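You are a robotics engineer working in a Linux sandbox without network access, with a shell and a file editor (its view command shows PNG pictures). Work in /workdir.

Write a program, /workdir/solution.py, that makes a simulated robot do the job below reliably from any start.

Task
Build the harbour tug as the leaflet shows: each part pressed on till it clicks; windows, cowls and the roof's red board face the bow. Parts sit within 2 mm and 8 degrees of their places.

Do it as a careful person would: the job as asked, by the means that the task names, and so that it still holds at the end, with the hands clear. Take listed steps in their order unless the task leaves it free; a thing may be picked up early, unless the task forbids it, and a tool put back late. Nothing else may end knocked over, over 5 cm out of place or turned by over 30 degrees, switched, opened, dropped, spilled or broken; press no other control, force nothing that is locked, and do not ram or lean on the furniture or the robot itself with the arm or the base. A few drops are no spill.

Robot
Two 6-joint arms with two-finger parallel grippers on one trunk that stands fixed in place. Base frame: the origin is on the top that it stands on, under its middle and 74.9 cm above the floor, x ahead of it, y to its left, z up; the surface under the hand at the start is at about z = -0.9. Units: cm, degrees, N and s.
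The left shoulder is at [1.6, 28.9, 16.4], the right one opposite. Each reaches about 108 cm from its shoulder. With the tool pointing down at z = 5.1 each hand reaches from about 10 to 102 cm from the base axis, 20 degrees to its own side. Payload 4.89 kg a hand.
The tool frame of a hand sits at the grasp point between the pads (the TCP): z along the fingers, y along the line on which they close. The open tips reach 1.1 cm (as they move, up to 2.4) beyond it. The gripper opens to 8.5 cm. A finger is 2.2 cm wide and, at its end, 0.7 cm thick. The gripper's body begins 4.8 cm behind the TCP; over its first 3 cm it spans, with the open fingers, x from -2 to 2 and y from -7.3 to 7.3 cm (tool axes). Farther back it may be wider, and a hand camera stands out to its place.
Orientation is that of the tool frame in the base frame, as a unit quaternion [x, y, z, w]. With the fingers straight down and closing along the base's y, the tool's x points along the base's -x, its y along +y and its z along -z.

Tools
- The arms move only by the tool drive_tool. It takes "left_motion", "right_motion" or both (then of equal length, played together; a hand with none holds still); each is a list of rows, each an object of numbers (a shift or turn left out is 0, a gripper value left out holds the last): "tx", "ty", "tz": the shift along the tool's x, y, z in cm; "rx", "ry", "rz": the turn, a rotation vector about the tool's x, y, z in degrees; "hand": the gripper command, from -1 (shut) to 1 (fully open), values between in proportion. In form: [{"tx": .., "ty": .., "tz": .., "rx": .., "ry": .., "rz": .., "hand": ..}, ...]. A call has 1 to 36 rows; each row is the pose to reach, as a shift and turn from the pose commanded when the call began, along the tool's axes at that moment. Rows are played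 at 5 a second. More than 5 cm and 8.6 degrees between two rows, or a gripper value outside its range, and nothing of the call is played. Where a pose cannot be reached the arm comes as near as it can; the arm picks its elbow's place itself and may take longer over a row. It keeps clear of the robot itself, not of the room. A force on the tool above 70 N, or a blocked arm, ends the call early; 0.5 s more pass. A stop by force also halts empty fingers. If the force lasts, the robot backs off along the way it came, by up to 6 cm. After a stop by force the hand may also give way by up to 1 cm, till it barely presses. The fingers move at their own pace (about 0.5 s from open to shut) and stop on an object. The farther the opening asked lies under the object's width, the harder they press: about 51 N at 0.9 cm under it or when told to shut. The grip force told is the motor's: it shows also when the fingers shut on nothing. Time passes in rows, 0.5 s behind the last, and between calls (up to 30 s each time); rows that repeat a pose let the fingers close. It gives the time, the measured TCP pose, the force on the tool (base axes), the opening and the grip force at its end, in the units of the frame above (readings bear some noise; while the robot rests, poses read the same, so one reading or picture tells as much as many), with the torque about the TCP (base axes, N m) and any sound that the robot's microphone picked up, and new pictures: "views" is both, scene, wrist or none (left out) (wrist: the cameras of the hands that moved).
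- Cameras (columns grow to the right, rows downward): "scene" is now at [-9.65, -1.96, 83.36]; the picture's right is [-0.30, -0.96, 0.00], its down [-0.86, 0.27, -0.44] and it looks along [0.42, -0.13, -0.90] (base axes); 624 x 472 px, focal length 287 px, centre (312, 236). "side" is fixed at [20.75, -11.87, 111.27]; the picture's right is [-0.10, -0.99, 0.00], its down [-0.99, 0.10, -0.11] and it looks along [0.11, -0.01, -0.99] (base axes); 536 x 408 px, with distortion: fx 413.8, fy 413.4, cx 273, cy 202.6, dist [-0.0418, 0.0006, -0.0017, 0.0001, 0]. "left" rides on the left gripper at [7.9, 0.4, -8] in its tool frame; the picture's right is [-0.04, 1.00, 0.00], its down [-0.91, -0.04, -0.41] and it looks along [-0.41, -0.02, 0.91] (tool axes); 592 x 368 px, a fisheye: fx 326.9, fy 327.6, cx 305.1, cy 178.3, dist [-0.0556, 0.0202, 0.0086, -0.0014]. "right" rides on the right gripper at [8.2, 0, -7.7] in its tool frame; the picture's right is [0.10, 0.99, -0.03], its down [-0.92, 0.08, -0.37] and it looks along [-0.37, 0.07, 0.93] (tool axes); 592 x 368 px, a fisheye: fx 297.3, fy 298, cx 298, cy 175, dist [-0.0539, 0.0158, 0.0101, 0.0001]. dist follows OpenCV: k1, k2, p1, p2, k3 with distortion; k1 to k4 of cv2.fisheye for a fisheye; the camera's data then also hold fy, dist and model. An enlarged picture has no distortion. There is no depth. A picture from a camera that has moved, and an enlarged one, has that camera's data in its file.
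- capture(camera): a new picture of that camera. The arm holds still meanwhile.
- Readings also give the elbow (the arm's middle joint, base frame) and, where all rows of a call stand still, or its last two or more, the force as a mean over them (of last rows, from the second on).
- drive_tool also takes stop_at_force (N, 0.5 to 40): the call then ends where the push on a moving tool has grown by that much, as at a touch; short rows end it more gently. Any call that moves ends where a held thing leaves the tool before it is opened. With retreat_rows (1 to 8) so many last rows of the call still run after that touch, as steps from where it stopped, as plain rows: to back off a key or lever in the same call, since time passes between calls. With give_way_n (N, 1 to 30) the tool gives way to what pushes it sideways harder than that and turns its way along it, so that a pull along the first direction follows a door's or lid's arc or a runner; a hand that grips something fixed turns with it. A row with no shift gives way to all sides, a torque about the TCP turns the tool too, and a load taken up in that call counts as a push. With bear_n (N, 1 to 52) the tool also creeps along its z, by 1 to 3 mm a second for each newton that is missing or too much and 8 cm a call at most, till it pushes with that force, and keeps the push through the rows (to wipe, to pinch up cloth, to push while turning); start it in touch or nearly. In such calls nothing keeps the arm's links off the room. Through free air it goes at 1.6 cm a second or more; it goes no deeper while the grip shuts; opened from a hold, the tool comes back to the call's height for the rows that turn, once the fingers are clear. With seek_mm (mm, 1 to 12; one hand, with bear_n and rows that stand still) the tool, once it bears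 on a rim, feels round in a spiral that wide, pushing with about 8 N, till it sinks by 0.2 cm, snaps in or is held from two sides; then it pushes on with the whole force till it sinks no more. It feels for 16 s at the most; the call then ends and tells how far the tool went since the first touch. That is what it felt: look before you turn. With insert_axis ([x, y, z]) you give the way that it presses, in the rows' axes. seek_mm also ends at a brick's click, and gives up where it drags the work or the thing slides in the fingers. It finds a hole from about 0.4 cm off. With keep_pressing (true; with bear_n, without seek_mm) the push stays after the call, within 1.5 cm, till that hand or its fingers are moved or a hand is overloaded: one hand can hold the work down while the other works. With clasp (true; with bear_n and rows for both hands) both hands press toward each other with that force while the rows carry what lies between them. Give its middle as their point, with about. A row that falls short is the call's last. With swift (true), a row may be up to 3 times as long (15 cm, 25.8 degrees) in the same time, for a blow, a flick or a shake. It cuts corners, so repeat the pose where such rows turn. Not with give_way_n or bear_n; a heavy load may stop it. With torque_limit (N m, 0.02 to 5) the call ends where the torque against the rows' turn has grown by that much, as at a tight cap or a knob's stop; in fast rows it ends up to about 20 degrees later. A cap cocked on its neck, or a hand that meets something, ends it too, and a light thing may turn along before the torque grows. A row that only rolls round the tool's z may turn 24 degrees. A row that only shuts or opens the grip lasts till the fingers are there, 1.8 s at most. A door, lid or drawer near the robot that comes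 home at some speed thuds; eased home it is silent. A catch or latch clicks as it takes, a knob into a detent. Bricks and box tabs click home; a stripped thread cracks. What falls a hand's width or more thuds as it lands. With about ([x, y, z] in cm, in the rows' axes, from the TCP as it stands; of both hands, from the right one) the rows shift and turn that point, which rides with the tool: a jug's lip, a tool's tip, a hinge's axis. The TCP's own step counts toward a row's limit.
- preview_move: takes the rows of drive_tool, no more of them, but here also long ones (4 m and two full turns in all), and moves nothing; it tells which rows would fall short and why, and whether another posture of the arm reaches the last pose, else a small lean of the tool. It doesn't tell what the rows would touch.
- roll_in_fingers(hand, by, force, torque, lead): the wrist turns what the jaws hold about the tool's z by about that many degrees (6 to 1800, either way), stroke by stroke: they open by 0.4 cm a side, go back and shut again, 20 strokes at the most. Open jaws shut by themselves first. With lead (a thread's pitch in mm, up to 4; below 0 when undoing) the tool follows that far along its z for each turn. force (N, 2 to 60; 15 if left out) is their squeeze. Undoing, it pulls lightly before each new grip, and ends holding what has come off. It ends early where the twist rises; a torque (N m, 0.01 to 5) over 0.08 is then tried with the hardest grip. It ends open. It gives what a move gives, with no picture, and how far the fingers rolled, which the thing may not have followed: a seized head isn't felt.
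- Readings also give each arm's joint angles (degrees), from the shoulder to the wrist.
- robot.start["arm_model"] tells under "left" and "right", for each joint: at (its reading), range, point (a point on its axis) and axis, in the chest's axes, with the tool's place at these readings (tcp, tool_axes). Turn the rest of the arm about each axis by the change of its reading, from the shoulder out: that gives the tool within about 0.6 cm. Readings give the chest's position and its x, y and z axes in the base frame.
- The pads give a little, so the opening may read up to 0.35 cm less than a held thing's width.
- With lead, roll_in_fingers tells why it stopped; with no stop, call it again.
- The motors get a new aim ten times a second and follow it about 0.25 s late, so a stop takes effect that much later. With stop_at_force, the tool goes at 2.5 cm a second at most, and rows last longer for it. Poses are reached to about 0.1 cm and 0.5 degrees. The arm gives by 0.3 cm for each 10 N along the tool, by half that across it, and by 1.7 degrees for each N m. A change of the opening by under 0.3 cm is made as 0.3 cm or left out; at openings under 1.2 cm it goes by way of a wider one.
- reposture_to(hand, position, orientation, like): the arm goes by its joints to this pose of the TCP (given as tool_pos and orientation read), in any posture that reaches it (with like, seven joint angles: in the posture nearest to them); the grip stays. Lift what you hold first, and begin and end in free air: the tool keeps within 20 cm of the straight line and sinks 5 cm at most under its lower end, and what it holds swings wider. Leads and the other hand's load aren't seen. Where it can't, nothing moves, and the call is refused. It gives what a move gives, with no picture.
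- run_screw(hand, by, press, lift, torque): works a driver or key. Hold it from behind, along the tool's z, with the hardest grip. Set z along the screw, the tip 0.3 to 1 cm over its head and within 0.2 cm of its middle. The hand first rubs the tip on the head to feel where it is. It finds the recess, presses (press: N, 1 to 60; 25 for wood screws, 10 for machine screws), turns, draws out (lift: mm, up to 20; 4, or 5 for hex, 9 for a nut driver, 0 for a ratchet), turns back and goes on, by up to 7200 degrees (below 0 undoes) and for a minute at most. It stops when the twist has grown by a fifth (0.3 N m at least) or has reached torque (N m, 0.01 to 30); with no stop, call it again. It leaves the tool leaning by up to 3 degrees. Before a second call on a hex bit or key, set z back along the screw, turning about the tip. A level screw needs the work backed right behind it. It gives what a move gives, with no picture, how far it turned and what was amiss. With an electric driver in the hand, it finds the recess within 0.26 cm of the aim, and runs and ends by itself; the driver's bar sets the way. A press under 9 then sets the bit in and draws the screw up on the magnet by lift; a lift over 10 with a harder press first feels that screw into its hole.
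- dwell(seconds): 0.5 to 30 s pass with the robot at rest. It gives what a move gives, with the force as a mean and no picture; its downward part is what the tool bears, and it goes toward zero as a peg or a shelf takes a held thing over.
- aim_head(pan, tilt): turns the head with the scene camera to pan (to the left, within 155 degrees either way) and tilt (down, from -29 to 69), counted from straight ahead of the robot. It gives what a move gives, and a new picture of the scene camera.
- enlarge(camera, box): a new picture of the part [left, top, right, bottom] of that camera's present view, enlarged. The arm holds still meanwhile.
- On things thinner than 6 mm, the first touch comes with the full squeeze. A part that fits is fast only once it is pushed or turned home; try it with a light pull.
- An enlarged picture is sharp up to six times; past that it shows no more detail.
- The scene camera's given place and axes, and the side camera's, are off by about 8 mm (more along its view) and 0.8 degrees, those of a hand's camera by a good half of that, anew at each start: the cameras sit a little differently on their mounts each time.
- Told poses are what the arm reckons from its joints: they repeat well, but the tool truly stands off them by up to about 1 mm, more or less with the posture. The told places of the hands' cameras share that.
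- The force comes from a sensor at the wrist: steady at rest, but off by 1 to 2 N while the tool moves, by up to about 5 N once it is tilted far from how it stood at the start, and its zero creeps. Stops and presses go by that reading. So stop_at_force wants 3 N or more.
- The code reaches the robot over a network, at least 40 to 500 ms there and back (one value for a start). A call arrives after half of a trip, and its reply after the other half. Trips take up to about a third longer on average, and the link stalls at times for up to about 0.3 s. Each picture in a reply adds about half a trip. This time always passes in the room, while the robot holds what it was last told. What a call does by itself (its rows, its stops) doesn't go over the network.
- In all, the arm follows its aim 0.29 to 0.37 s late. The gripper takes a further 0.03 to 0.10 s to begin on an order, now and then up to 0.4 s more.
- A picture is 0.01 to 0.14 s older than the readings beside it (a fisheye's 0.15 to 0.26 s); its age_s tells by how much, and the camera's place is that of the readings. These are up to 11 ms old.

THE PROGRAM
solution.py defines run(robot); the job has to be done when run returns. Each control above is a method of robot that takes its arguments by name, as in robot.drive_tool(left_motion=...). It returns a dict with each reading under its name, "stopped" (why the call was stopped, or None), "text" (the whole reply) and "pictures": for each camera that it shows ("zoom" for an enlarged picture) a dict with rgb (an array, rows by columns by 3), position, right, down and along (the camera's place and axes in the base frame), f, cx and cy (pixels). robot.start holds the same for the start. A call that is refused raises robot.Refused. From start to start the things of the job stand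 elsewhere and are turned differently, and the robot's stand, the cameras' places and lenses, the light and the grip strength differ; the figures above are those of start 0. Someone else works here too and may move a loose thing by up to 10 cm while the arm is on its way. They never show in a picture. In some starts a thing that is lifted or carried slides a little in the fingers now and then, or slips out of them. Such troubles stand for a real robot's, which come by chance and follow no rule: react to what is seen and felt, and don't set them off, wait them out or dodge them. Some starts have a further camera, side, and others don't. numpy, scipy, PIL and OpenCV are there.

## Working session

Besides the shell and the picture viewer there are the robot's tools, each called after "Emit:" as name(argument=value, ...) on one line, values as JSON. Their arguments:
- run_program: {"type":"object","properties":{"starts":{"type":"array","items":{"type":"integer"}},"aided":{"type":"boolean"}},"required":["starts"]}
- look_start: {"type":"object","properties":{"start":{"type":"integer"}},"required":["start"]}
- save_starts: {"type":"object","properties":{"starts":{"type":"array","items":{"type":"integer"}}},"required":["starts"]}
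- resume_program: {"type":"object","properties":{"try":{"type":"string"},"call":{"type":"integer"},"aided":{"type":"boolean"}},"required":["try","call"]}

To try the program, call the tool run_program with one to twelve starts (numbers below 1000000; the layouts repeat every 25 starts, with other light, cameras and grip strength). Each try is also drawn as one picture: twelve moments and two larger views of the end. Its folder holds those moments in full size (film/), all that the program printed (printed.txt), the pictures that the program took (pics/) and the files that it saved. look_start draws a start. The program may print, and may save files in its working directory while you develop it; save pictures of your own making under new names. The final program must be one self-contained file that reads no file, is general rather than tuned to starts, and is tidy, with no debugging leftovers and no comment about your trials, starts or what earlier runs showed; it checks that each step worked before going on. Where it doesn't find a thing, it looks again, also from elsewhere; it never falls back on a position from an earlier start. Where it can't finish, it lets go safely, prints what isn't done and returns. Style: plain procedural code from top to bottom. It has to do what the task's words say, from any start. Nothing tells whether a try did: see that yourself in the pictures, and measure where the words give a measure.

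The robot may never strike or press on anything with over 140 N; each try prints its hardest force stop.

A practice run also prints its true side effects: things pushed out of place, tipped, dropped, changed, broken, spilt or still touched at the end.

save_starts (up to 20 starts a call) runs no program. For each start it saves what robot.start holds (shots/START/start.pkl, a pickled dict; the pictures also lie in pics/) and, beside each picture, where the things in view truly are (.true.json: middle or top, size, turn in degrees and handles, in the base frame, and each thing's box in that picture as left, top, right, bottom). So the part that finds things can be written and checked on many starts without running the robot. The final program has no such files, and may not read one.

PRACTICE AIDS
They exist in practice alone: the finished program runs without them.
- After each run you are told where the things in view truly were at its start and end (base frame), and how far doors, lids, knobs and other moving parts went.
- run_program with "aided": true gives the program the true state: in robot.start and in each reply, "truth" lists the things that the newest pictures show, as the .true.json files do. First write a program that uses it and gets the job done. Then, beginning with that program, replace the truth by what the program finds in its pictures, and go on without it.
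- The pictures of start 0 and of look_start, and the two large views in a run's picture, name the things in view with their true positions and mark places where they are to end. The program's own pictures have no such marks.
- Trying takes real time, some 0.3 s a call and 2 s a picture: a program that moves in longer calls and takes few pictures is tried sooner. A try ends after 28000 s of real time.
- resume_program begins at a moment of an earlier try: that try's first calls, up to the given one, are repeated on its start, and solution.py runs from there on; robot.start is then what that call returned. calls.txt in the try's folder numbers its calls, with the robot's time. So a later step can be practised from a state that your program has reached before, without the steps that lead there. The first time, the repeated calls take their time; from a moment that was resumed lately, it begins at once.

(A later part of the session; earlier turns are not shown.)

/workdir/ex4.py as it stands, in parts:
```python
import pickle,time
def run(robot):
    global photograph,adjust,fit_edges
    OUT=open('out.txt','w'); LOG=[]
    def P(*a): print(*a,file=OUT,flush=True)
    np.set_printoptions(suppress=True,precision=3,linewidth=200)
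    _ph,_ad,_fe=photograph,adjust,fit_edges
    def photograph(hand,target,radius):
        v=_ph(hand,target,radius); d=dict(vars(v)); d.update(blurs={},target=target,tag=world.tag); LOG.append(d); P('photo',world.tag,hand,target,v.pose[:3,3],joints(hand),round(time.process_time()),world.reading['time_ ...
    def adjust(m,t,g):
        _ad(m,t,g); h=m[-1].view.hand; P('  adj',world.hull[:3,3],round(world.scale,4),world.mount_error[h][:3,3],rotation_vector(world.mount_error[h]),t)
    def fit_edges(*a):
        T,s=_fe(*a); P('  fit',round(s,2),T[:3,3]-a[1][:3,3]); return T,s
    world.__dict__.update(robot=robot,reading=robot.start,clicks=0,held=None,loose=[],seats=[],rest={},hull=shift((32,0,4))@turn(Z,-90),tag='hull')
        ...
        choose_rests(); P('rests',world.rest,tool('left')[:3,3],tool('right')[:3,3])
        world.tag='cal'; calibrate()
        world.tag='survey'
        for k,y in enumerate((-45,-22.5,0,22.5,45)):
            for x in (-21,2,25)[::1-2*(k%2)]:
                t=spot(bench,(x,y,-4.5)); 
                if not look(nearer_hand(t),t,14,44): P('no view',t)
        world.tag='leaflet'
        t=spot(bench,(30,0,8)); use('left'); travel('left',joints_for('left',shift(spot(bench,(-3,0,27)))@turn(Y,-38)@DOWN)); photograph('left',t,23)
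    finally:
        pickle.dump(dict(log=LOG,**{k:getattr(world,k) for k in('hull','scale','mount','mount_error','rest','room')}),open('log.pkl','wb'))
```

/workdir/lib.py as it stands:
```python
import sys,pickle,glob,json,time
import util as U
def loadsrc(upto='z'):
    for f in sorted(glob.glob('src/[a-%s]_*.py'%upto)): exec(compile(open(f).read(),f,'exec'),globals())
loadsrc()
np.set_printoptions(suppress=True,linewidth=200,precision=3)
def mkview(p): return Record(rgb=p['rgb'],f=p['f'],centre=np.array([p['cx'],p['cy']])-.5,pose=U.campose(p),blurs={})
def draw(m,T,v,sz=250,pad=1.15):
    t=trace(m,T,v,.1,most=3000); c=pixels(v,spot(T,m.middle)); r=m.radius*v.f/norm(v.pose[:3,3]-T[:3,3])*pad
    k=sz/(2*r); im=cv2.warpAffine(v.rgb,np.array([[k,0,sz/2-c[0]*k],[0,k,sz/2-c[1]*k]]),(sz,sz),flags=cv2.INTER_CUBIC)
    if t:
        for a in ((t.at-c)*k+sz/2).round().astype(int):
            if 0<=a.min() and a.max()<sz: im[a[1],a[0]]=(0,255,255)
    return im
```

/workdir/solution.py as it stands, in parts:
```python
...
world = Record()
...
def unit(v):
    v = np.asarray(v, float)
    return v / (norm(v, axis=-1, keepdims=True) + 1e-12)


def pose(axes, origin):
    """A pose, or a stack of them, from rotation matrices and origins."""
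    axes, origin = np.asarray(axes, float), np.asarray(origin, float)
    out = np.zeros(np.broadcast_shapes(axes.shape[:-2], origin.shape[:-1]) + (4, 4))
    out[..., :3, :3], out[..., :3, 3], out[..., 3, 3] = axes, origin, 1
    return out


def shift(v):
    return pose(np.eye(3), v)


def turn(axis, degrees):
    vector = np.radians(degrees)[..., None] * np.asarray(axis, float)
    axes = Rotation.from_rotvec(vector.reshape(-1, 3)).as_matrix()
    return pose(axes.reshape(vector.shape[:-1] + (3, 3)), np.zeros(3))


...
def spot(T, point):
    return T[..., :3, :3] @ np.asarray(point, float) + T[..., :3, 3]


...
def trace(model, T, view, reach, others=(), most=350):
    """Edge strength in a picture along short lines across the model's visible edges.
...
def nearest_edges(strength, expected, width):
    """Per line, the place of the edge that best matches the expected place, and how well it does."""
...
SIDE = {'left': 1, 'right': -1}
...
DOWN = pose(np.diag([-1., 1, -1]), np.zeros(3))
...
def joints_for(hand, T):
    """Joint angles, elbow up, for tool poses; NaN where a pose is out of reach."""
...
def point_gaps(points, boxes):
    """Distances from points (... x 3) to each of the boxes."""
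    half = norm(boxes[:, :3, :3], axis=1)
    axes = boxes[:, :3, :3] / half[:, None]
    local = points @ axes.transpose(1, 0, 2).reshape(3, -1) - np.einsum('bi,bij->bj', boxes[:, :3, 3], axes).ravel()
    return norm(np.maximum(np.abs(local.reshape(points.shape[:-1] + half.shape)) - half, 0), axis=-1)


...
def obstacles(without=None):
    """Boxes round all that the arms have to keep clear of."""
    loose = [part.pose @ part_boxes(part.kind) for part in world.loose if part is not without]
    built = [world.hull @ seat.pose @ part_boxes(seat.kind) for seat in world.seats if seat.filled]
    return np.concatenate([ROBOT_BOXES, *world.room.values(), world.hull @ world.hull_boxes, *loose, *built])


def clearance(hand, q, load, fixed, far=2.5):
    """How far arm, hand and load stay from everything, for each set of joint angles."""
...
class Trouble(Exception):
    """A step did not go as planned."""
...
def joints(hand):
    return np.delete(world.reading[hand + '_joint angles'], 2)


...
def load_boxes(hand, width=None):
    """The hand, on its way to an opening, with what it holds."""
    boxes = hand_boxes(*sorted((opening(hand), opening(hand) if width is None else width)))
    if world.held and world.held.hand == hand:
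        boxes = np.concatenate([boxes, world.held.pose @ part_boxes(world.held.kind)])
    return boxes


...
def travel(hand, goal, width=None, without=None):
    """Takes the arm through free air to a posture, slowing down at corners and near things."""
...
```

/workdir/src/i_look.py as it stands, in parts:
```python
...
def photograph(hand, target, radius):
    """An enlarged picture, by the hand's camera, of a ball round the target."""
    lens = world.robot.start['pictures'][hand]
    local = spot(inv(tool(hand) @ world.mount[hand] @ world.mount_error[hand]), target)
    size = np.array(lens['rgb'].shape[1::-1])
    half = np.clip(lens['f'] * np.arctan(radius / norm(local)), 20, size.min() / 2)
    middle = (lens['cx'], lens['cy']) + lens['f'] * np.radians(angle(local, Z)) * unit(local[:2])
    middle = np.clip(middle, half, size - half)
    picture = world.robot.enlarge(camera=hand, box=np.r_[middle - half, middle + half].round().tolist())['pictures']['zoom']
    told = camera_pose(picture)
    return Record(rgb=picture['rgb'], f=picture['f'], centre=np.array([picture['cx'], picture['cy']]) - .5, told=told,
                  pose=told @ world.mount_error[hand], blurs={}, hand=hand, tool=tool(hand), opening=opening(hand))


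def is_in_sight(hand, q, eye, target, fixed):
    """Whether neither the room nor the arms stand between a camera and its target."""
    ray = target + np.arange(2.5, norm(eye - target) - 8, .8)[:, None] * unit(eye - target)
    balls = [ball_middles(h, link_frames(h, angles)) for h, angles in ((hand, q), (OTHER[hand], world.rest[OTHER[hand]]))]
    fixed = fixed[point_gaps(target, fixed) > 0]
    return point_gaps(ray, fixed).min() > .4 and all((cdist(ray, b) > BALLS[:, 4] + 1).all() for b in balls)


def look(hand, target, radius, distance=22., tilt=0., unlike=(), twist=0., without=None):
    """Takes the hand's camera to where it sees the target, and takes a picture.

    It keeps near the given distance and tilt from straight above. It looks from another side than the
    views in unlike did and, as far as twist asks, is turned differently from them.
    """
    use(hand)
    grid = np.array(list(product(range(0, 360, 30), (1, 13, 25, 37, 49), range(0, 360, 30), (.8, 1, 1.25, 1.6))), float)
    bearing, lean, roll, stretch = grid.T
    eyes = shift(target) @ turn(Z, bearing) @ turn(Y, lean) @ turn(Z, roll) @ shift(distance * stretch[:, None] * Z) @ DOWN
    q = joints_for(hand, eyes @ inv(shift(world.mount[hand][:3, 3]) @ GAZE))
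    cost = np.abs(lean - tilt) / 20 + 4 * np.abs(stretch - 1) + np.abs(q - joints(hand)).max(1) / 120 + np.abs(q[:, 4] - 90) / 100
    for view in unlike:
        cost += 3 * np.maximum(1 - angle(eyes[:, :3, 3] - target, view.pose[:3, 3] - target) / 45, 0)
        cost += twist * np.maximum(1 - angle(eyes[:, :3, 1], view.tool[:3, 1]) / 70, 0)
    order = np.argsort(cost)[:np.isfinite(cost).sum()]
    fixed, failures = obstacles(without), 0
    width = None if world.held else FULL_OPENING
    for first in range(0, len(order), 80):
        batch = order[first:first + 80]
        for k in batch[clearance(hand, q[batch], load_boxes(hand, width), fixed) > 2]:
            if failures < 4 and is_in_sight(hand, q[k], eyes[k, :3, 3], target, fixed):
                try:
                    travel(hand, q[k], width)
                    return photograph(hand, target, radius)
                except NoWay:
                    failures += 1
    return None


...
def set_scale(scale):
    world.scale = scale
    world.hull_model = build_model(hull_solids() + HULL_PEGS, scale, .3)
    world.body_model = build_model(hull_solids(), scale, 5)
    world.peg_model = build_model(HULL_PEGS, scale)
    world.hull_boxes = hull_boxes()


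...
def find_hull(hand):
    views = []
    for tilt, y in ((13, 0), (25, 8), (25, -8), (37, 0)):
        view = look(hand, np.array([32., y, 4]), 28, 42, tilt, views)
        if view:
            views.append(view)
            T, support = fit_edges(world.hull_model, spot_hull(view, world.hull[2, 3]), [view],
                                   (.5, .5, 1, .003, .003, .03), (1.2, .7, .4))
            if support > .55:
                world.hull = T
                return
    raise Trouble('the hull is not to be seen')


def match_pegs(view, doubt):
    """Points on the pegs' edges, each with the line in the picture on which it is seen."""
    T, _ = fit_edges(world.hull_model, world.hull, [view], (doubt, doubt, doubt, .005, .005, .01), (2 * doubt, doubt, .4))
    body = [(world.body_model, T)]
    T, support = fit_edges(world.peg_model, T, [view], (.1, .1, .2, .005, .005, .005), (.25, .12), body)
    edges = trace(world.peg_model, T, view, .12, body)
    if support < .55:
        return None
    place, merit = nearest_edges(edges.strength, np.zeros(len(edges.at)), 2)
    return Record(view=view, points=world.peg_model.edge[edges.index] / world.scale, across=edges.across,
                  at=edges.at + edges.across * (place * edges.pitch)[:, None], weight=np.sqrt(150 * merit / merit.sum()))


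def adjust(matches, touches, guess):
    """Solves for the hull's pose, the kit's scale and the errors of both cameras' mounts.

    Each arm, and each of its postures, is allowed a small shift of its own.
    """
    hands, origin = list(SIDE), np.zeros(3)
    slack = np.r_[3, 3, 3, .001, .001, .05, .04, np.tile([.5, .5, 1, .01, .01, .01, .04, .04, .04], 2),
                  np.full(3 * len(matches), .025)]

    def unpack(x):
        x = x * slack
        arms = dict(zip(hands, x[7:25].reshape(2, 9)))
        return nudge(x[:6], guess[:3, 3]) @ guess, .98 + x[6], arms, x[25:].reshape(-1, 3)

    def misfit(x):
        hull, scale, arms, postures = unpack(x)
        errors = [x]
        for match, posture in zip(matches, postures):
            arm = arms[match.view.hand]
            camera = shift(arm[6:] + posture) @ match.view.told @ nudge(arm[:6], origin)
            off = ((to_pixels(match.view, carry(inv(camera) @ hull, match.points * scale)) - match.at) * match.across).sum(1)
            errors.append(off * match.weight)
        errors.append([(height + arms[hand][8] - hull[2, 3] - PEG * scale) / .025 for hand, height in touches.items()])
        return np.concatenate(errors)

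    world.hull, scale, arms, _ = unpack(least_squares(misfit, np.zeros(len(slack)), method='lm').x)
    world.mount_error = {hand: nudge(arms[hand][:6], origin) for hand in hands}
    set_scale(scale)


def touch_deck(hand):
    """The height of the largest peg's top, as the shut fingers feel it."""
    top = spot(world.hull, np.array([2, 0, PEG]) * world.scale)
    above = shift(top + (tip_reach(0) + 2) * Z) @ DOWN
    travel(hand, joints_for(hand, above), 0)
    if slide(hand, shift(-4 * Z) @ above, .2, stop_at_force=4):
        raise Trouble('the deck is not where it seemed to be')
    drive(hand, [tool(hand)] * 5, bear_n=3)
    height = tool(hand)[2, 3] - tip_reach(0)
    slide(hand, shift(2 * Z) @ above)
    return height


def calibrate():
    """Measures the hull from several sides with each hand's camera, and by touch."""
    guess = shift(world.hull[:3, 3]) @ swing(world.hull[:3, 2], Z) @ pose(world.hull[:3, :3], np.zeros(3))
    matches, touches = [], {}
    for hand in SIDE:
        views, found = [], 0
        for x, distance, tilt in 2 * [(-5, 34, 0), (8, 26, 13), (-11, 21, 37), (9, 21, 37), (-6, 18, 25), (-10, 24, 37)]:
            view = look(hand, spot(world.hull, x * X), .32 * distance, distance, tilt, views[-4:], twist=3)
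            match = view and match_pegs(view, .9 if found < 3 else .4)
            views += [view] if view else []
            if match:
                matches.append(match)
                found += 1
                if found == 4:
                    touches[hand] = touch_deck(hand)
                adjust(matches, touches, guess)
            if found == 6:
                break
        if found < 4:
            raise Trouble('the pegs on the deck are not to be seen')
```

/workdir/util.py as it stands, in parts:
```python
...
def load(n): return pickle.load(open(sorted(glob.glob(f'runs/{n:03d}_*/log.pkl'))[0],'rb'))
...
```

```bash
cd /workdir && cut -c1-200 runs/014_start0/out.txt
```

```text
photo hull left [32.  0.  4.] [32.01  9.45 44.92] [ 36.2  -0.3  86.3  79.8  85.4 -25. ] 1 14.5
  fit 0.85 [-0.003 -0.133 -0.236]
rests {'left': array([-36.274, -14.492, 106.462,  91.97 ,  90.   , -36.274]), 'right': array([-36.274, -14.492, 106.462,  91.97 ,  90.   , -36.274])} [44.92 54.04 32.17] [ 44.96 -54.02  31.98]
photo cal left [31.286 -4.744  4.585] [30.87 -5.07 38.45] [45.1 18.6 74.4 78.5 87.3 14.9] 1 28.9
  fit 0.82 [ 0.015 -0.166 -0.314]
  fit 0.72 [ 0.008  0.    -0.022]
  adj [31.407 -9.936  4.336] 0.9783 [ 0.004 -0.003 -0.03 ] [-0.105 -0.016 -0.003] {}
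photo cal left [ 31.502 -17.936   4.336] [ 36.998 -27.455  27.976] [ 48.   39.2  55.7  75.6  80.9 109.4] 2 34.0
  fit 0.87 [-0.166 -0.12  -0.151]
  fit 0.7 [-0.003 -0.008  0.016]
  adj [ 31.157 -10.065   3.946] 1.0028 [-0.128 -0.217 -0.54 ] [-0.211 -0.02  -0.151] {}
photo cal left [30.998  0.934  3.945] [42.588  7.29  20.848] [ 16.   -3.6 128.1 113.   59.7 167.2] 2 39.2
  fit 0.82 [0.17  0.026 0.002]
  fit 0.88 [-0.035 -0.013 -0.047]
  adj [ 31.201 -10.025   4.046] 1.0004 [-0.06  -0.145 -0.545] [-0.182 -0.083  0.24 ] {}
photo cal left [ 31.27  -19.025   4.046] [ 19.826 -12.741  21.279] [ 53.6  13.9 130.8 184.3  89.6 108.4] 2 45.0
  fit 0.83 [-0.005 -0.041 -0.049]
  fit 0.88 [ 0.021 -0.023 -0.038]
  adj [ 31.206 -10.037   4.043] 1.0028 [-0.073 -0.116 -0.625] [-0.151 -0.088  0.235] {'left': np.float64(4.638321924470059)}
photo cal left [31.159 -4.037  4.043] [25.615  5.832 18.823] [ 57.4   6.1 136.3 172.3 101.7 -61.6] 3 63.3
  fit 0.9 [ 0.033  0.014 -0.02 ]
  fit 0.88 [ 0.004 -0.005 -0.008]
  adj [ 31.216 -10.026   4.05 ] 1.0037 [-0.114 -0.081 -0.657] [-0.101 -0.003  0.268] {'left': np.float64(4.638321924470059)}
photo cal left [31.144 -0.026  4.055] [44.063 -7.269 23.745] [  48.    30.2   74.5   73.1   93.8 -105.2] 3 68.1
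  fit 0.83 [ 0.042 -0.011  0.045]
  fit 0.86 [-0.013  0.004 -0.014]
  adj [ 31.217 -10.025   4.052] 1.0035 [-0.111 -0.083 -0.65 ] [-0.102 -0.009  0.306] {'left': np.float64(4.638321924470059)}
photo cal right [31.184 -5.026  4.056] [30.84 -4.59 38.03] [37.2  8.1 87.8 81.  89.   7.3] 4 80.7
  fit 0.78 [-0.037  0.493  1.298]
  fit 0.64 [ 0.005  0.002 -0.   ]
  adj [ 31.217 -10.022   4.054] 1.0036 [-0.467 -0.283  1.252] [ 0.168 -0.06   0.256] {'left': np.float64(4.638321924470059)}
photo cal right [ 31.271 -18.022   4.048] [ 36.216 -27.094  26.544] [-20.1  -8.2 125.5  84.3  65.9  32.4] 4 85.8
  fit 0.86 [ 0.03   0.083 -0.005]
  fit 0.64 [-0.002  0.005 -0.008]
  adj [ 31.236 -10.016   4.059] 1.0035 [-0.537 -0.167  1.243] [0.305 0.034 0.27 ] {'left': np.float64(4.638321924470059)}
photo cal right [31.162  0.984  4.067] [41.796  7.097 19.496] [ 49.5  40.4  65.4  66.3  93.1 -74.2] 4 94.4
  fit 0.81 [ 0.005 -0.025  0.012]
  fit 0.82 [ 0.    -0.004  0.003]
  adj [ 31.239 -10.023   4.068] 1.0035 [-0.523 -0.155  1.223] [ 0.316 -0.009  0.25 ] {'left': np.float64(4.638321924470059)}
photo cal right [ 31.302 -19.023   4.063] [ 21.493 -25.057  20.093] [ 42.9 -28.2 153.3 151.  108.8 -47.2] 5 99.5
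  fit 0.76 [ 0.402  0.108 -0.344]
  fit 0.65 [ 0.138 -0.016 -0.325]
  adj [ 31.305 -10.035   4.075] 1.0101 [-0.361 -0.219  0.762] [-0.122 -0.383  0.128] {'left': np.float64(4.638321924470059), 'right': np.float64(4.6583219244700595)}
photo cal right [31.254 -4.035  4.081] [23.82  -3.822 19.653] [ 48.1  -5.9 154.6 180.6 103.5 161. ] 5 118.8
  fit 0.92 [-0.179 -0.052  0.295]
  fit 0.85 [-0.006  0.002  0.031]
  adj [ 31.281 -10.034   4.066] 1.0057 [-0.31  -0.21   0.983] [ 0.023 -0.454  0.043] {'left': np.float64(4.638321924470059), 'right': np.float64(4.6583219244700595)}
photo cal right [31.175 -0.035  4.081] [24.189 11.692 22.454] [ 56.5  27.9  79.3  81.3 109.3  65.6] 6 125.1
  fit 0.89 [-0.038  0.105  0.247]
  fit 0.8 [-0.008 -0.017  0.013]
  adj [ 31.275 -10.026   4.064] 1.0061 [-0.374 -0.151  1.041] [ 0.175 -0.288  0.043] {'left': np.float64(4.638321924470059), 'right': np.float64(4.6583219244700595)}
photo survey right [ 10.86  -54.982   0.082] [ 11.514 -55.135  43.202] [-80.9 -38.3 113.7  65.7 102.6 -49.7] 7 132.6
photo survey right [ 33.859 -54.718   0.082] [ 33.507 -55.751  42.935] [-37.6 -12.3  99.2  74.7  98.3 -36.6] 7 136.2
photo survey right [ 56.857 -54.455   0.082] [ 56.45  -54.983  42.958] [-18.9  14.6  72.2  77.3 100.6 -48.1] 7 140.6
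no view [ 56.599 -31.956   0.082]
photo survey right [ 33.601 -32.22    0.082] [ 34.431 -32.51   43.006] [  3.6 -11.8  98.5  72.4  96.5 -25.6] 7 145.5
photo survey right [ 10.602 -32.483   0.082] [ 11.243 -31.937  42.968] [ 27.5 -40.4 113.7  59.9  98.2 -31.3] 7 149.4
photo survey right [10.345 -9.985  0.082] [ 10.952 -10.832  42.964] [ 57.4 -10.4  97.   72.1  90.2  -2.8] 7 152.9
no view [33.343 -9.721  0.082]
no view [56.342 -9.458  0.082]
no view [56.084 13.041  0.082]
photo survey left [33.086 12.777  0.082] [33.161 13.293 44.757] [20.4 -2.9 91.1 74.2 83.8 19.8] 9 163.8
photo survey left [10.087 12.514  0.082] [10.021 11.672 44.842] [ 40.  -23.  106.6  71.1  80.9  39.1] 9 167.5
photo survey left [ 9.829 35.012  0.082] [ 9.582  8.049 35.702] [ 52.6  -4.8 104.6  61.   98.9  60.4] 9 171.0
photo survey left [32.828 35.276  0.082] [32.53  34.409 44.761] [ -8.1 -16.1 101.6  70.6  92.9  -7.2] 9 175.1
photo survey left [55.826 35.539  0.082] [55.512 35.881 44.787] [-18.2   7.1  81.4  77.2  79.2  40.8] 9 179.7
```

```bash
cd /workdir && python - <<'EOF'
s=open('src/i_look.py').read()
s=s.replace('''def is_in_sight(hand, q, eye, target, fixed):
    """Whether neither the room nor the arms stand between a camera and its target."""
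    ray = target + np.arange(2.5, norm(eye - target) - 8, .8)[:, None] * unit(eye - target)''','''def is_in_sight(hand, q, eye, target, radius, fixed):
    """Whether neither the room nor the arms stand between a camera and its target."""
    ray = target + np.linspace(radius / 2, norm(eye - target) - 8, 30)[:, None] * unit(eye - target)''')
s=s.replace("eyes[k, :3, 3], target, fixed)","eyes[k, :3, 3], target, radius, fixed)")
s=s.replace("point_gaps(target, fixed) > 0]","point_gaps(target, fixed) > radius / 2 - 3]")
a=s.index('def match_pegs'); b=s.index('def adjust')
s=s[:a]+'''def fit_pegs(view, doubt):
    """The hull's pose as one picture shows it, and the support for it."""
    body = [(world.body_model, world.hull)]
    fits = [fit_edges(world.peg_model, world.hull, [view], (.1, .1, .1, .003, .003, .005), (.25, .12), body)]
    for reaches in ((2 * doubt, doubt, .4), (doubt, .3)):
        T, _ = fit_edges(world.hull_model, world.hull, [view], (doubt, doubt, doubt, .005, .005, .01), reaches)
        fits.append(fit_edges(world.peg_model, T, [view], (.1, .1, .2, .005, .005, .005), (.25, .12), [(world.body_model, T)]))
    return max(fits, key=lambda fit: fit[1])


def match_pegs(view, doubt):
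    """Points on the pegs' edges, each with the line in the picture on which it is seen."""
    T, support = fit_pegs(view, doubt)
    if support < .5:
        return None
    edges = trace(world.peg_model, T, view, .12, [(world.body_model, T)])
    place, merit = nearest_edges(edges.strength, np.zeros(len(edges.at)), 2)
    return Record(view=view, points=world.peg_model.edge[edges.index] / world.scale, across=edges.across,
                  at=edges.at + edges.across * (place * edges.pitch)[:, None], weight=np.sqrt(150 * merit / merit.sum()))


'''+s[b:]
s=s.replace('''        if found < 4:
            raise Trouble('the pegs on the deck are not to be seen')
''','''        if found < 4:
            raise Trouble('the pegs on the deck are not to be seen')
    adjust([match for match in (match_pegs(old.view, .3) for old in matches) if match], touches, guess)
''')
open('src/i_look.py','w').write(s)
s=open('ex4.py').read()
s=s.replace("travel('left',joints_for('left',shift(spot(bench,(-3,0,27)))@turn(Y,-38)@DOWN))","q=joints_for('left',np.array([shift(spot(bench,(x,y,z)))@turn(Y,-a)@DOWN for x,z,a in((-3,26,42),(0,30,35),(3,32,30)) for y in (0,8,-8,14)])); travel('left',q[np.argmax(clearance('left',q,load_boxes('left'),obstacles()))])")
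s=s.replace("        T,s=_fe(*a); P('  fit',round(s,2),T[:3,3]-a[1][:3,3]); return T,s","        T,s=_fe(*a); P('  fit',round(s,2),T[:3,3]-world.hull[:3,3]); return T,s").replace('fit_edges','fit_pegs')
open('ex4.py','w').write(s)
EOF
cat src/[a-i]_*.py ex4.py > solution.py
```

```text
(no output)
```

Emit:
run_program(starts=[0,2,4,20])

```text
start 0: the program ran to its end; ended at 204 s after 76 calls; force stops 1, the hardest at 70 N; side effects: none; picture: runs/015_start0/film.png
truly, at the start (base frame, cm): deckhouse middle [45.8, -10.0, 1.6], turned 90.0 degrees; towing winch middle [44.0, 1.2, 1.5], turned -19.0 degrees; engine hatch middle [44.8, -21.5, 0.9], turned -90.0 degrees; lifeboat middle [16.0, 23.3, 0.2], turned -96.0 degrees; anchor windlass middle [41.8, -44.5, 0.9], turned 127.0 degrees; wheelhouse middle [18.6, -52.6, 0.7], turned 163.0 degrees; wheelhouse roof middle [48.1, -38.4, 0.8], turned 2.0 degrees; signal mast middle [55.9, 19.3, -0.4], turned 80.0 degrees; roof beacon middle [30.5, -48.5, 0.7], turned -158.0 degrees; smokestack middle [43.8, 30.2, 1.4], turned -85.0 degrees; smokestack crown middle [31.6, 28.2, 0.6], turned 159.0 degrees; bollard middle [20.8, 32.7, -0.2], turned -64.0 degrees; bollard middle [27.5, 20.8, 0.7], turned -72.0 degrees; bollard middle [49.8, -33.4, 0.7], turned -179.0 degrees; life raft middle [33.8, 19.6, 0.7], turned 85.0 degrees; life raft middle [25.1, -48.7, 0.7], turned 45.0 degrees
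truly, at the end (base frame, cm): deckhouse middle [45.8, -10.0, 1.6], turned 90.0 degrees; towing winch middle [44.0, 1.2, 1.5], turned -19.0 degrees; engine hatch middle [44.8, -21.5, 0.9], turned -90.0 degrees; lifeboat middle [16.0, 23.3, 0.2], turned -96.0 degrees; anchor windlass middle [41.8, -44.5, 0.9], turned 127.0 degrees; wheelhouse middle [18.6, -52.6, 0.7], turned 163.0 degrees; wheelhouse roof middle [48.1, -38.4, 0.8], turned 2.0 degrees; signal mast middle [55.9, 19.3, -0.4], turned 80.0 degrees; roof beacon middle [30.3, -48.5, 0.7], turned 174.0 degrees; smokestack middle [43.7, 30.0, 1.4], turned -117.0 degrees; smokestack crown middle [31.6, 28.2, 0.6], turned 159.0 degrees; bollard middle [20.8, 32.7, -0.2], turned -64.0 degrees; bollard middle [27.5, 20.8, 0.7], turned -72.0 degrees; bollard middle [49.8, -33.4, 0.7], turned -179.0 degrees; life raft middle [33.8, 19.6, 0.7], turned 85.0 degrees; life raft middle [25.1, -48.7, 0.7], turned 45.0 degrees

start 2: the program ran to its end; ended at 183 s after 76 calls; force stops 0; side effects: none; picture: runs/015_start2/film.png
truly, at the start (base frame, cm): deckhouse middle [40.7, 3.8, 2.1], turned 95.0 degrees; towing winch middle [41.6, 32.2, 1.9], turned -8.0 degrees; engine hatch middle [41.8, -8.9, 1.3], turned -164.0 degrees; lifeboat middle [47.3, 41.0, 1.1], turned 124.0 degrees; wheelhouse middle [30.5, -21.1, 2.1], turned -173.0 degrees; wheelhouse roof middle [43.9, -34.4, 1.2], turned 100.0 degrees; signal mast middle [34.5, 50.3, 0.0], turned -124.0 degrees; roof beacon middle [46.8, -23.3, 0.2], turned -86.0 degrees; smokestack middle [20.7, 34.6, 1.9], turned 172.0 degrees; smokestack crown middle [39.0, 43.8, 1.0], turned 109.0 degrees; bollard middle [17.8, 44.5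, 1.1], turned 32.0 degrees; bollard middle [44.0, 51.2, 0.3], turned -16.0 degrees; life raft middle [38.9, 51.3, 0.3], turned -81.0 degrees; life raft middle [26.2, -41.5, 0.3], turned 84.0 degrees; cowl ventilator middle [21.4, 42.0, 1.0], turned 33.0 degrees; cowl ventilator middle [43.6, 15.8, 1.0], turned -173.0 degrees
truly, at the end (base frame, cm): deckhouse middle [40.7, 3.8, 2.1], turned 95.0 degrees; towing winch middle [41.6, 32.2, 1.9], turned -8.0 degrees; engine hatch middle [41.8, -8.9, 1.3], turned -164.0 degrees; lifeboat middle [47.3, 41.0, 1.1], turned 124.0 degrees; anchor windlass middle [20.9, -41.1, 0.4], turned 26.0 degrees; wheelhouse middle [30.5, -21.1, 2.1], turned -173.0 degrees; wheelhouse roof middle [43.9, -34.4, 1.2], turned 100.0 degrees; signal mast middle [34.5, 50.3, 0.0], turned -124.0 degrees; roof beacon middle [46.8, -23.3, 0.2], turned -86.0 degrees; smokestack middle [20.6, 34.4, 1.9], turned -116.0 degrees; smokestack crown middle [39.0, 43.8, 1.0], turned 109.0 degrees; bollard middle [17.8, 44.6, 1.1], turned 32.0 degrees; bollard middle [44.0, 51.2, 0.3], turned -16.0 degrees; bollard middle [12.9, -26.9, 0.3], turned 155.0 degrees; life raft middle [38.9, 51.3, 0.3], turned -81.0 degrees; life raft middle [26.2, -41.5, 0.3], turned 84.0 degrees

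start 4: the program ran to its end; ended at 174 s after 77 calls; force stops 0; side effects: none; picture: runs/015_start4/film.png
truly, at the start (base frame, cm): deckhouse middle [40.7, 10.2, 1.8], turned 77.0 degrees; towing winch middle [39.4, -5.9, 1.6], turned 165.0 degrees; engine hatch middle [37.0, 29.4, 1.0], turned -139.0 degrees; lifeboat middle [18.9, 47.1, 1.2], turned 58.0 degrees; anchor windlass middle [28.5, -26.0, 1.0], turned 54.0 degrees; wheelhouse middle [45.9, -18.5, 1.8], turned 87.0 degrees; wheelhouse roof middle [3.5, -14.9, 0.1], turned -152.0 degrees; signal mast middle [26.9, 45.1, 0.6], turned 31.0 degrees; roof beacon middle [21.3, -30.9, 0.8], turned -56.0 degrees; smokestack middle [16.6, 53.5, 0.7], turned 159.0 degrees; smokestack crown middle [19.2, 41.4, 0.7], turned -179.0 degrees; bollard middle [25.8, 33.5, 0.8], turned -175.0 degrees; bollard middle [48.7, 44.7, -0.1], turned -1.0 degrees; bollard middle [16.0, -29.3, -0.1], turned 0.0 degrees; life raft middle [16.2, 25.9, -0.1], turned -115.0 degrees; life raft middle [16.9, 5.1, -0.1], turned 127.0 degrees
truly, at the end (base frame, cm): deckhouse middle [40.7, 10.2, 1.8], turned 77.0 degrees; towing winch middle [39.4, -5.9, 1.6], turned 165.0 degrees; engine hatch middle [37.0, 29.4, 1.0], turned -139.0 degrees; lifeboat middle [18.9, 47.1, 1.2], turned 58.0 degrees; anchor windlass middle [28.5, -26.0, 1.0], turned 54.0 degrees; wheelhouse middle [45.9, -18.5, 1.8], turned 87.0 degrees; wheelhouse roof middle [3.5, -14.9, 0.1], turned -152.0 degrees; signal mast middle [26.9, 45.1, 0.6], turned 31.0 degrees; roof beacon middle [21.1, -31.0, 0.8], turned -139.0 degrees; smokestack middle [16.6, 53.5, 0.7], turned 159.0 degrees; smokestack crown middle [19.2,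 41.4, 0.7], turned -179.0 degrees; bollard middle [25.8, 33.5, 0.8], turned -175.0 degrees; bollard middle [48.7, 44.7, -0.1], turned -1.0 degrees; bollard middle [16.0, -29.3, -0.1], turned 0.0 degrees; life raft middle [16.2, 25.9, -0.1], turned -115.0 degrees; life raft middle [16.9, 5.1, -0.1], turned 127.0 degrees

start 20: the program ran to its end; ended at 184 s after 77 calls; force stops 0; side effects: none; picture: runs/015_start20/film.png
truly, at the start (base frame, cm): deckhouse middle [43.4, 5.7, 2.2], turned -87.0 degrees; towing winch middle [44.0, 19.0, 2.1], turned -36.0 degrees; engine hatch middle [44.6, -5.4, 1.5], turned 90.0 degrees; lifeboat middle [53.0, 33.5, 0.8], turned -61.0 degrees; anchor windlass middle [18.3, -19.3, 0.6], turned 173.0 degrees; wheelhouse middle [41.0, -26.9, 2.2], turned -101.0 degrees; wheelhouse roof middle [20.3, -43.3, 0.5], turned -17.0 degrees; signal mast middle [25.8, 45.6, 1.1], turned -56.0 degrees; roof beacon middle [18.7, -4.0, 0.4], turned -171.0 degrees; smokestack middle [42.7, 28.9, 2.1], turned 152.0 degrees; smokestack crown middle [45.4, 55.6, 0.4], turned 55.0 degrees; bollard middle [46.3, 39.0, 1.3], turned -157.0 degrees; bollard middle [33.1, 53.6, 0.4], turned -61.0 degrees; bollard middle [37.8, -33.1, 1.3], turned 144.0 degrees; life raft middle [20.9, 32.2, 1.3], turned -48.0 degrees; life raft middle [32.6, -23.8, 1.3], turned 114.0 degrees
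truly, at the end (base frame, cm): deckhouse middle [43.4, 5.7, 2.2], turned -87.0 degrees; towing winch middle [44.0, 19.0, 2.1], turned -36.0 degrees; engine hatch middle [44.6, -5.4, 1.5], turned 90.0 degrees; lifeboat middle [53.0, 33.5, 0.8], turned -61.0 degrees; anchor windlass middle [18.3, -19.3, 0.6], turned 173.0 degrees; wheelhouse middle [41.0, -26.9, 2.2], turned -101.0 degrees; wheelhouse roof middle [20.3, -43.3, 0.5], turned -17.0 degrees; signal mast middle [25.8, 45.6, 1.1], turned -56.0 degrees; roof beacon middle [18.7, -4.0, 0.4], turned -171.0 degrees; smokestack middle [42.5, 28.7, 2.1], turned -137.0 degrees; smokestack crown middle [45.4, 55.6, 0.4], turned 55.0 degrees; bollard middle [46.3, 39.0, 1.3], turned -157.0 degrees; bollard middle [33.1, 53.6, 0.4], turned -61.0 degrees; bollard middle [37.8, -33.1, 1.3], turned 144.0 degrees; life raft middle [20.9, 32.2, 1.3], turned -48.0 degrees; life raft middle [32.6, -23.8, 1.3], turned 114.0 degrees
```

```bash
cd /workdir && for d in runs/015_*; do echo $d; grep -E "fit" $d/out.txt | tail -12 | tr -d '\n' | tr -s ' '; echo; grep adj $d/out.txt | tail -1;  grep -E "no view|rests" $d/out.txt | cut -c1-240; done
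```

```text
runs/015_start0
 fit 0.72 [ 0.154 0.014 -0.622] fit 0.72 [-0.161 0.376 -0.46 ] fit 0.92 [-0.019 -0.022 -0.181] fit 0.89 [ 0.058 -0.082 -0.139] fit 0.87 [-0.01 0.004 -0.018] fit 0.86 [0.008 0.004 0.025] fit 0.62 [-0.048 0.506 1.29 ] fit 0.67 [ 0.01 0.099 -0.01 ] fit 0.83 [-0.004 -0.009 0.038] fit 0.86 [ 0.03 -0.008 0.014] fit 0.85 [-0.022 -0.024 0.052] fit 0.78 [-0.025 -0.012 0.031]
  adj [ 31.24  -10.026   4.059] 1.0031 [-0.496 -0.165  1.25 ] [ 0.318 -0.077  0.252] {'left': np.float64(4.60832192447006), 'right': np.float64(4.6583219244700595)}
rests {'left': array([-36.274, -14.492, 106.462,  91.97 ,  90.   , -36.274]), 'right': array([-36.274, -14.492, 106.462,  91.97 ,  90.   , -36.274])} [44.91 54.04 31.91] [ 45.03 -53.96  31.96]
runs/015_start2
 fit 0.57 [-0.112 -0.064 0.483] fit 0.71 [-0.017 0.043 0.443] fit 0.82 [0.394 0.061 0.632] fit 0.92 [-0. 0.004 -0.121] fit 0.89 [ 0.047 -0.018 -0.052] fit 0.82 [ 0.001 0.023 -0.025] fit 0.63 [-0.006 -0.19 0.651] fit 0.7 [-0.07 -0.078 0.016] fit 0.81 [-0.028 -0.009 0.025] fit 0.87 [-0. 0.013 0.083] fit 0.87 [-0.025 0.022 0.007] fit 0.8 [-0.007 0.03 -0.031]
  adj [25.522  3.791  4.51 ] 1.02 [0.136 0.009 0.663] [-0.069 -0.203  0.294] {'left': np.float64(5.088321924470059), 'right': np.float64(5.1183219244700595)}
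rests {'left': array([-36.274, -14.492, 106.462,  91.97 ,  90.   , -36.274]), 'right': array([ -2.069, -14.492, 106.462,  91.97 ,  90.   ,  -2.069])} [44.9  54.02 31.91] [ 44.99 -30.04  31.97]
no view [  4.474 -40.614   2.157]
runs/015_start20
 fit 0.53 [ 0.053 -0.624 0.05 ] fit 0.68 [-0.52 0.08 -0.104] fit 0.81 [0.164 0.016 0.267] fit 0.9 [-0.026 -0.023 -0.053] fit 0.83 [0.013 0.001 0.058] fit 0.77 [0.047 0.008 0.026] fit 0.52 [ 0.144 -0.332 -0.231] fit 0.69 [-0.109 -0.039 -0.071] fit 0.8 [0.033 0.074 0.03 ] fit 0.9 [-0.031 0.045 0.023] fit 0.8 [-0.008 0.053 -0.029] fit 0.8 [-0.027 -0.03 -0.026]
  adj [29.161  7.053  4.554] 0.9621 [ 0.193  0.335 -0.141] [0.143 0.158 0.357] {'left': np.float64(5.1583219244700595), 'right': np.float64(5.088321924470059)}
rests {'left': array([-36.274, -14.492, 106.462,  91.97 ,  90.   , -36.274]), 'right': array([ -2.069, -14.492, 106.462,  91.97 ,  90.   ,  -2.069])} [44.94 53.99 32.05] [ 44.99 -29.99  32.01]
runs/015_start4
 fit 0.57 [ 0.248 0.556 -0.135] fit 0.71 [ 0.501 -0.155 -0.067] fit 0.89 [-0.154 -0.063 -0.255] fit 0.92 [ 0.007 -0.012 0.055] fit 0.86 [ 0.066 -0.029 -0.143] fit 0.87 [-0.016 -0.004 -0.039] fit 0.67 [ 0.08 0.559 -0.356] fit 0.69 [-0.035 0.036 0.027] fit 0.86 [ 0.051 0.013 -0.001] fit 0.92 [ 0.065 0.011 -0.02 ] fit 0.84 [ 0.001 -0.015 0.021] fit 0.86 [ 0.016 -0.014 0.022]
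  adj [27.214  7.772  4.184] 0.9977 [-0.23  -0.269 -0.433] [ 0.156 -0.122  0.135] {'left': np.float64(4.72832192447006), 'right': np.float64(4.77832192447006)}
rests {'left': array([-36.274, -14.492, 106.462,  91.97 ,  90.   , -36.274]), 'right': array([ -2.069, -14.492, 106.462,  91.97 ,  90.   ,  -2.069])} [44.94 54.04 32.07] [ 45.05 -30.06  31.94]
```

```bash
cd /workdir && grep -n -i -E "stop|limit" runs/015_start0/calls.txt | cut -c1-260; sed -n 17,24p runs/015_start0/calls.txt | cut -c1-200; cat runs/015_start0/printed.txt
```

```text
17 50.4 s drive_tool
18 53.9 s drive_tool
19 56.0 s drive_tool
20 58.1 s drive_tool
21 63.3 s drive_tool
22 63.8 s enlarge
23 68.2 s drive_tool
24 68.6 s enlarge
```

```bash
cd /workdir && cat > dev0.py <<'EOF'
import pickle,time,sys
np.set_printoptions(suppress=True,precision=2,linewidth=250)
OUT=[]; LOG=[]
def P(*a):
    if not OUT: OUT.append(open('out.txt','w'))
    print(*a,file=OUT[0],flush=True)
def stack():
    f=sys._getframe(2); n=[]
    while f:
        if f.f_code.co_name not in ('run','<module>','drive','wrapped','_run_code','_run_module_code','run_path','_run_module_as_main'): n.append(f.f_code.co_name)
        f=f.f_back
    return '<'.join(n[:3])
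class Spy:
    def __init__(s,r): s.r=r; s.start=r.start; s.Refused=r.Refused; s.n=0
    def __getattr__(s,name):
        def call(**k):
            r=getattr(s.r,name)(**k); s.n+=1
            if name=='drive_tool':
                h='left' if 'left_motion' in k else 'right'
                extra=[l.replace("the force on the tool changed by as much as was asked; the commanded pose now lies on the row's line, as far along as the tool got",'FORCE') for l in r['text'].split('\n') if not l.startswith(('left_','right_','chest','head','time_s','left joints','right joints','stops so far'))]
                P(' #%d'%s.n,r['time_s'],stack(),h[0],len(k[h+'_motion']),r[h+'_tool_pos'],'F',r[h+'_force'],'w',r[h+'_width'],*extra)
            return r
        return call
_ph=photograph
def photograph(hand,target,radius):
    v=_ph(hand,target,radius); v.n=len(LOG); d=dict(vars(v)); d.update(blurs={},target=target,tag=stack(),rgb=cv2.imencode('.webp',v.rgb,[cv2.IMWRITE_WEBP_QUALITY,101])[1],q={h:joints(h) for h in SIDE}); LOG.append(d)
    P('photo',v.n,d['tag'],hand,target,v.pose[:3,3],joints(hand).round(),'cpu',round(time.process_time())); return v
def dump():
    pickle.dump(dict(log=LOG,**{k:v for k,v in vars(world).items() if k not in('robot','reading','kit') and not k.endswith('_model')}),open('log.pkl','wb'))
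EOF
python - <<'EOF'
s=open('src/i_look.py').read()
s=s.replace("    T, support = fit_pegs(view, doubt)\n    if support < .5:","    view.pose = view.told @ world.mount_error[view.hand]\n    T, support = fit_pegs(view, doubt)\n    if support < .5:")
s=s.replace("[(-5, 34, 0), (8, 26, 13),","[(-7, 28, 13), (8, 24, 13),")
open('src/i_look.py','w').write(s)
s=open('ex4.py').read()
a=s.index('    global photograph'); b=s.index('    def adjust')
s='def run(robot):\n    global adjust,fit_pegs\n    robot=Spy(robot); _ad,_fe=adjust,fit_pegs\n'+s[b:]
s=s[:s.index('        pickle.dump')]+'        dump()\n'
s=s.replace("photograph('left',t,23)","photograph('left',t,23); [photograph('left',spot(bench,(30,y,8)),13) for y in (11,-11)]")
open('ex4.py','w').write(s)
EOF
cat src/[a-i]_*.py dev0.py ex4.py > solution.py
```

```text
(no output)
```

Emit:
run_program(starts=[0])

```text
start 0: the program ran to its end; ended at 211 s after 79 calls; force stops 0; side effects: none; picture: runs/016_start0/film.png
truly, at the start (base frame, cm): deckhouse middle [45.8, -10.0, 1.6], turned 90.0 degrees; towing winch middle [44.0, 1.2, 1.5], turned -19.0 degrees; engine hatch middle [44.8, -21.5, 0.9], turned -90.0 degrees; lifeboat middle [16.0, 23.3, 0.2], turned -96.0 degrees; anchor windlass middle [41.8, -44.5, 0.9], turned 127.0 degrees; wheelhouse middle [18.6, -52.6, 0.7], turned 163.0 degrees; wheelhouse roof middle [48.1, -38.4, 0.8], turned 2.0 degrees; signal mast middle [55.9, 19.3, -0.4], turned 80.0 degrees; roof beacon middle [30.5, -48.5, 0.7], turned -158.0 degrees; smokestack middle [43.8, 30.2, 1.4], turned -85.0 degrees; smokestack crown middle [31.6, 28.2, 0.6], turned 159.0 degrees; bollard middle [20.8, 32.7, -0.2], turned -64.0 degrees; bollard middle [27.5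, 20.8, 0.7], turned -72.0 degrees; bollard middle [49.8, -33.4, 0.7], turned -179.0 degrees; life raft middle [33.8, 19.6, 0.7], turned 85.0 degrees; life raft middle [25.1, -48.7, 0.7], turned 45.0 degrees
truly, at the end (base frame, cm): deckhouse middle [45.8, -10.0, 1.6], turned 90.0 degrees; towing winch middle [44.0, 1.2, 1.5], turned -19.0 degrees; engine hatch middle [44.8, -21.5, 0.9], turned -90.0 degrees; lifeboat middle [16.0, 23.3, 0.2], turned -96.0 degrees; anchor windlass middle [41.8, -44.5, 0.9], turned 127.0 degrees; wheelhouse middle [18.6, -52.6, 0.7], turned 163.0 degrees; wheelhouse roof middle [48.1, -38.4, 0.8], turned 2.0 degrees; signal mast middle [55.9, 19.3, -0.4], turned 80.0 degrees; roof beacon middle [30.3, -48.5, 0.7], turned 174.0 degrees; smokestack middle [43.7, 30.0, 1.4], turned -117.0 degrees; smokestack crown middle [31.6, 28.2, 0.6], turned 159.0 degrees; bollard middle [20.8, 32.7, -0.2], turned -64.0 degrees; bollard middle [27.5, 20.8, 0.7], turned -72.0 degrees; bollard middle [49.8, -33.4, 0.7], turned -179.0 degrees; life raft middle [33.8, 19.6, 0.7], turned 85.0 degrees; life raft middle [25.1, -48.7, 0.7], turned 45.0 degrees
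```

```bash
cd /workdir && d=runs/016_start0; grep -E "fit" $d/out.txt | tail -12 | tr -d '\n' | tr -s ' '; echo; grep adj $d/out.txt | tail -1; grep -E "touch|stopped|reach" $d/out.txt
```

```text
 fit 0.76 [-0.02 -0.01 0.01] fit 0.93 [ 0. 0.01 -0.05] fit 0.87 [-0.03 0.01 0.02] fit 0.92 [ 0.01 0.01 -0.01] fit 0.89 [-0.02 -0.01 -0.01] fit 0.83 [-0.03 0. -0. ] fit 0.68 [-0.01 0.01 0.04] fit 0.9 [ 0.02 -0.02 -0.01] fit 0.81 [-0. -0. 0.03] fit 0.84 [-0.02 0.01 0. ] fit 0.83 [ 0.03 -0.01 0.02] fit 0.82 [ 0.01 -0.01 -0.01]
  adj [ 31.24 -10.02   4.05] 1.0015 [-0.5  -0.13  1.31] [ 0.41 -0.1   0.31] {'left': np.float64(4.628321924470059), 'right': np.float64(4.64832192447006)}
 #18 54.1 travel<touch_deck<calibrate l 16 [31.34, -12.03, 9.04] F [0.1, 0.0, 0.2] w 0.0
 #19 57.6 slide<touch_deck<calibrate l 22 [31.27, -12.02, 7.05] F [0.1, 0.1, 1.1] w 0.0 stopped in row 13 (left hand): FORCE
 #20 59.7 touch_deck<calibrate l 5 [31.27, -12.01, 7.05] F [-0.2, 0.6, 3.0] w 0.0
 #21 61.9 slide<touch_deck<calibrate l 5 [31.23, -12.09, 10.86] F [-0.2, 0.4, -0.2] w 0.0
 #36 111.1 travel<touch_deck<calibrate r 21 [31.74, -12.2, 9.26] F [0.3, 0.4, 0.2] w 0.0
 #37 112.8 travel<touch_deck<calibrate r 3 [31.26, -12.08, 9.07] F [0.8, 0.4, -0.1] w 0.0
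 #38 116.3 slide<touch_deck<calibrate r 22 [31.26, -12.07, 7.07] F [0.1, 0.1, 0.6] w 0.0 stopped in row 13 (right hand): FORCE
 #39 118.4 touch_deck<calibrate r 5 [31.25, -12.07, 7.07] F [-0.5, -0.2, 2.6] w 0.0
 #40 120.5 slide<touch_deck<calibrate r 5 [31.19, -11.94, 10.95] F [0.1, -0.3, -0.2] w 0.0
```

```bash
cd /workdir && sed -i 's/hand=hand, tool=tool(hand), opening/hand=hand, tool=told @ inv(world.mount[hand]), opening/; s/@ above, .2, stop_at_force=4/@ above, .12, stop_at_force=4/' src/i_look.py && cat src/[a-i]_*.py dev0.py ex4.py > solution.py && cat >> lib.py <<'EOF'
def loadrun(d):
    D=pickle.load(open(d+'/log.pkl','rb')); V=[]
    for p in D['log']:
        v=Record(**p); v.blurs={}
        if v.rgb.ndim<3: v.rgb=cv2.imdecode(v.rgb,1)
        v.pose=v.told@D['mount_error'][v.hand]; V.append(v)
    world.__dict__.update({k:x for k,x in D.items() if k!='log'}); set_scale(D['scale'])
    return V
EOF
```

```text
(no output)
```

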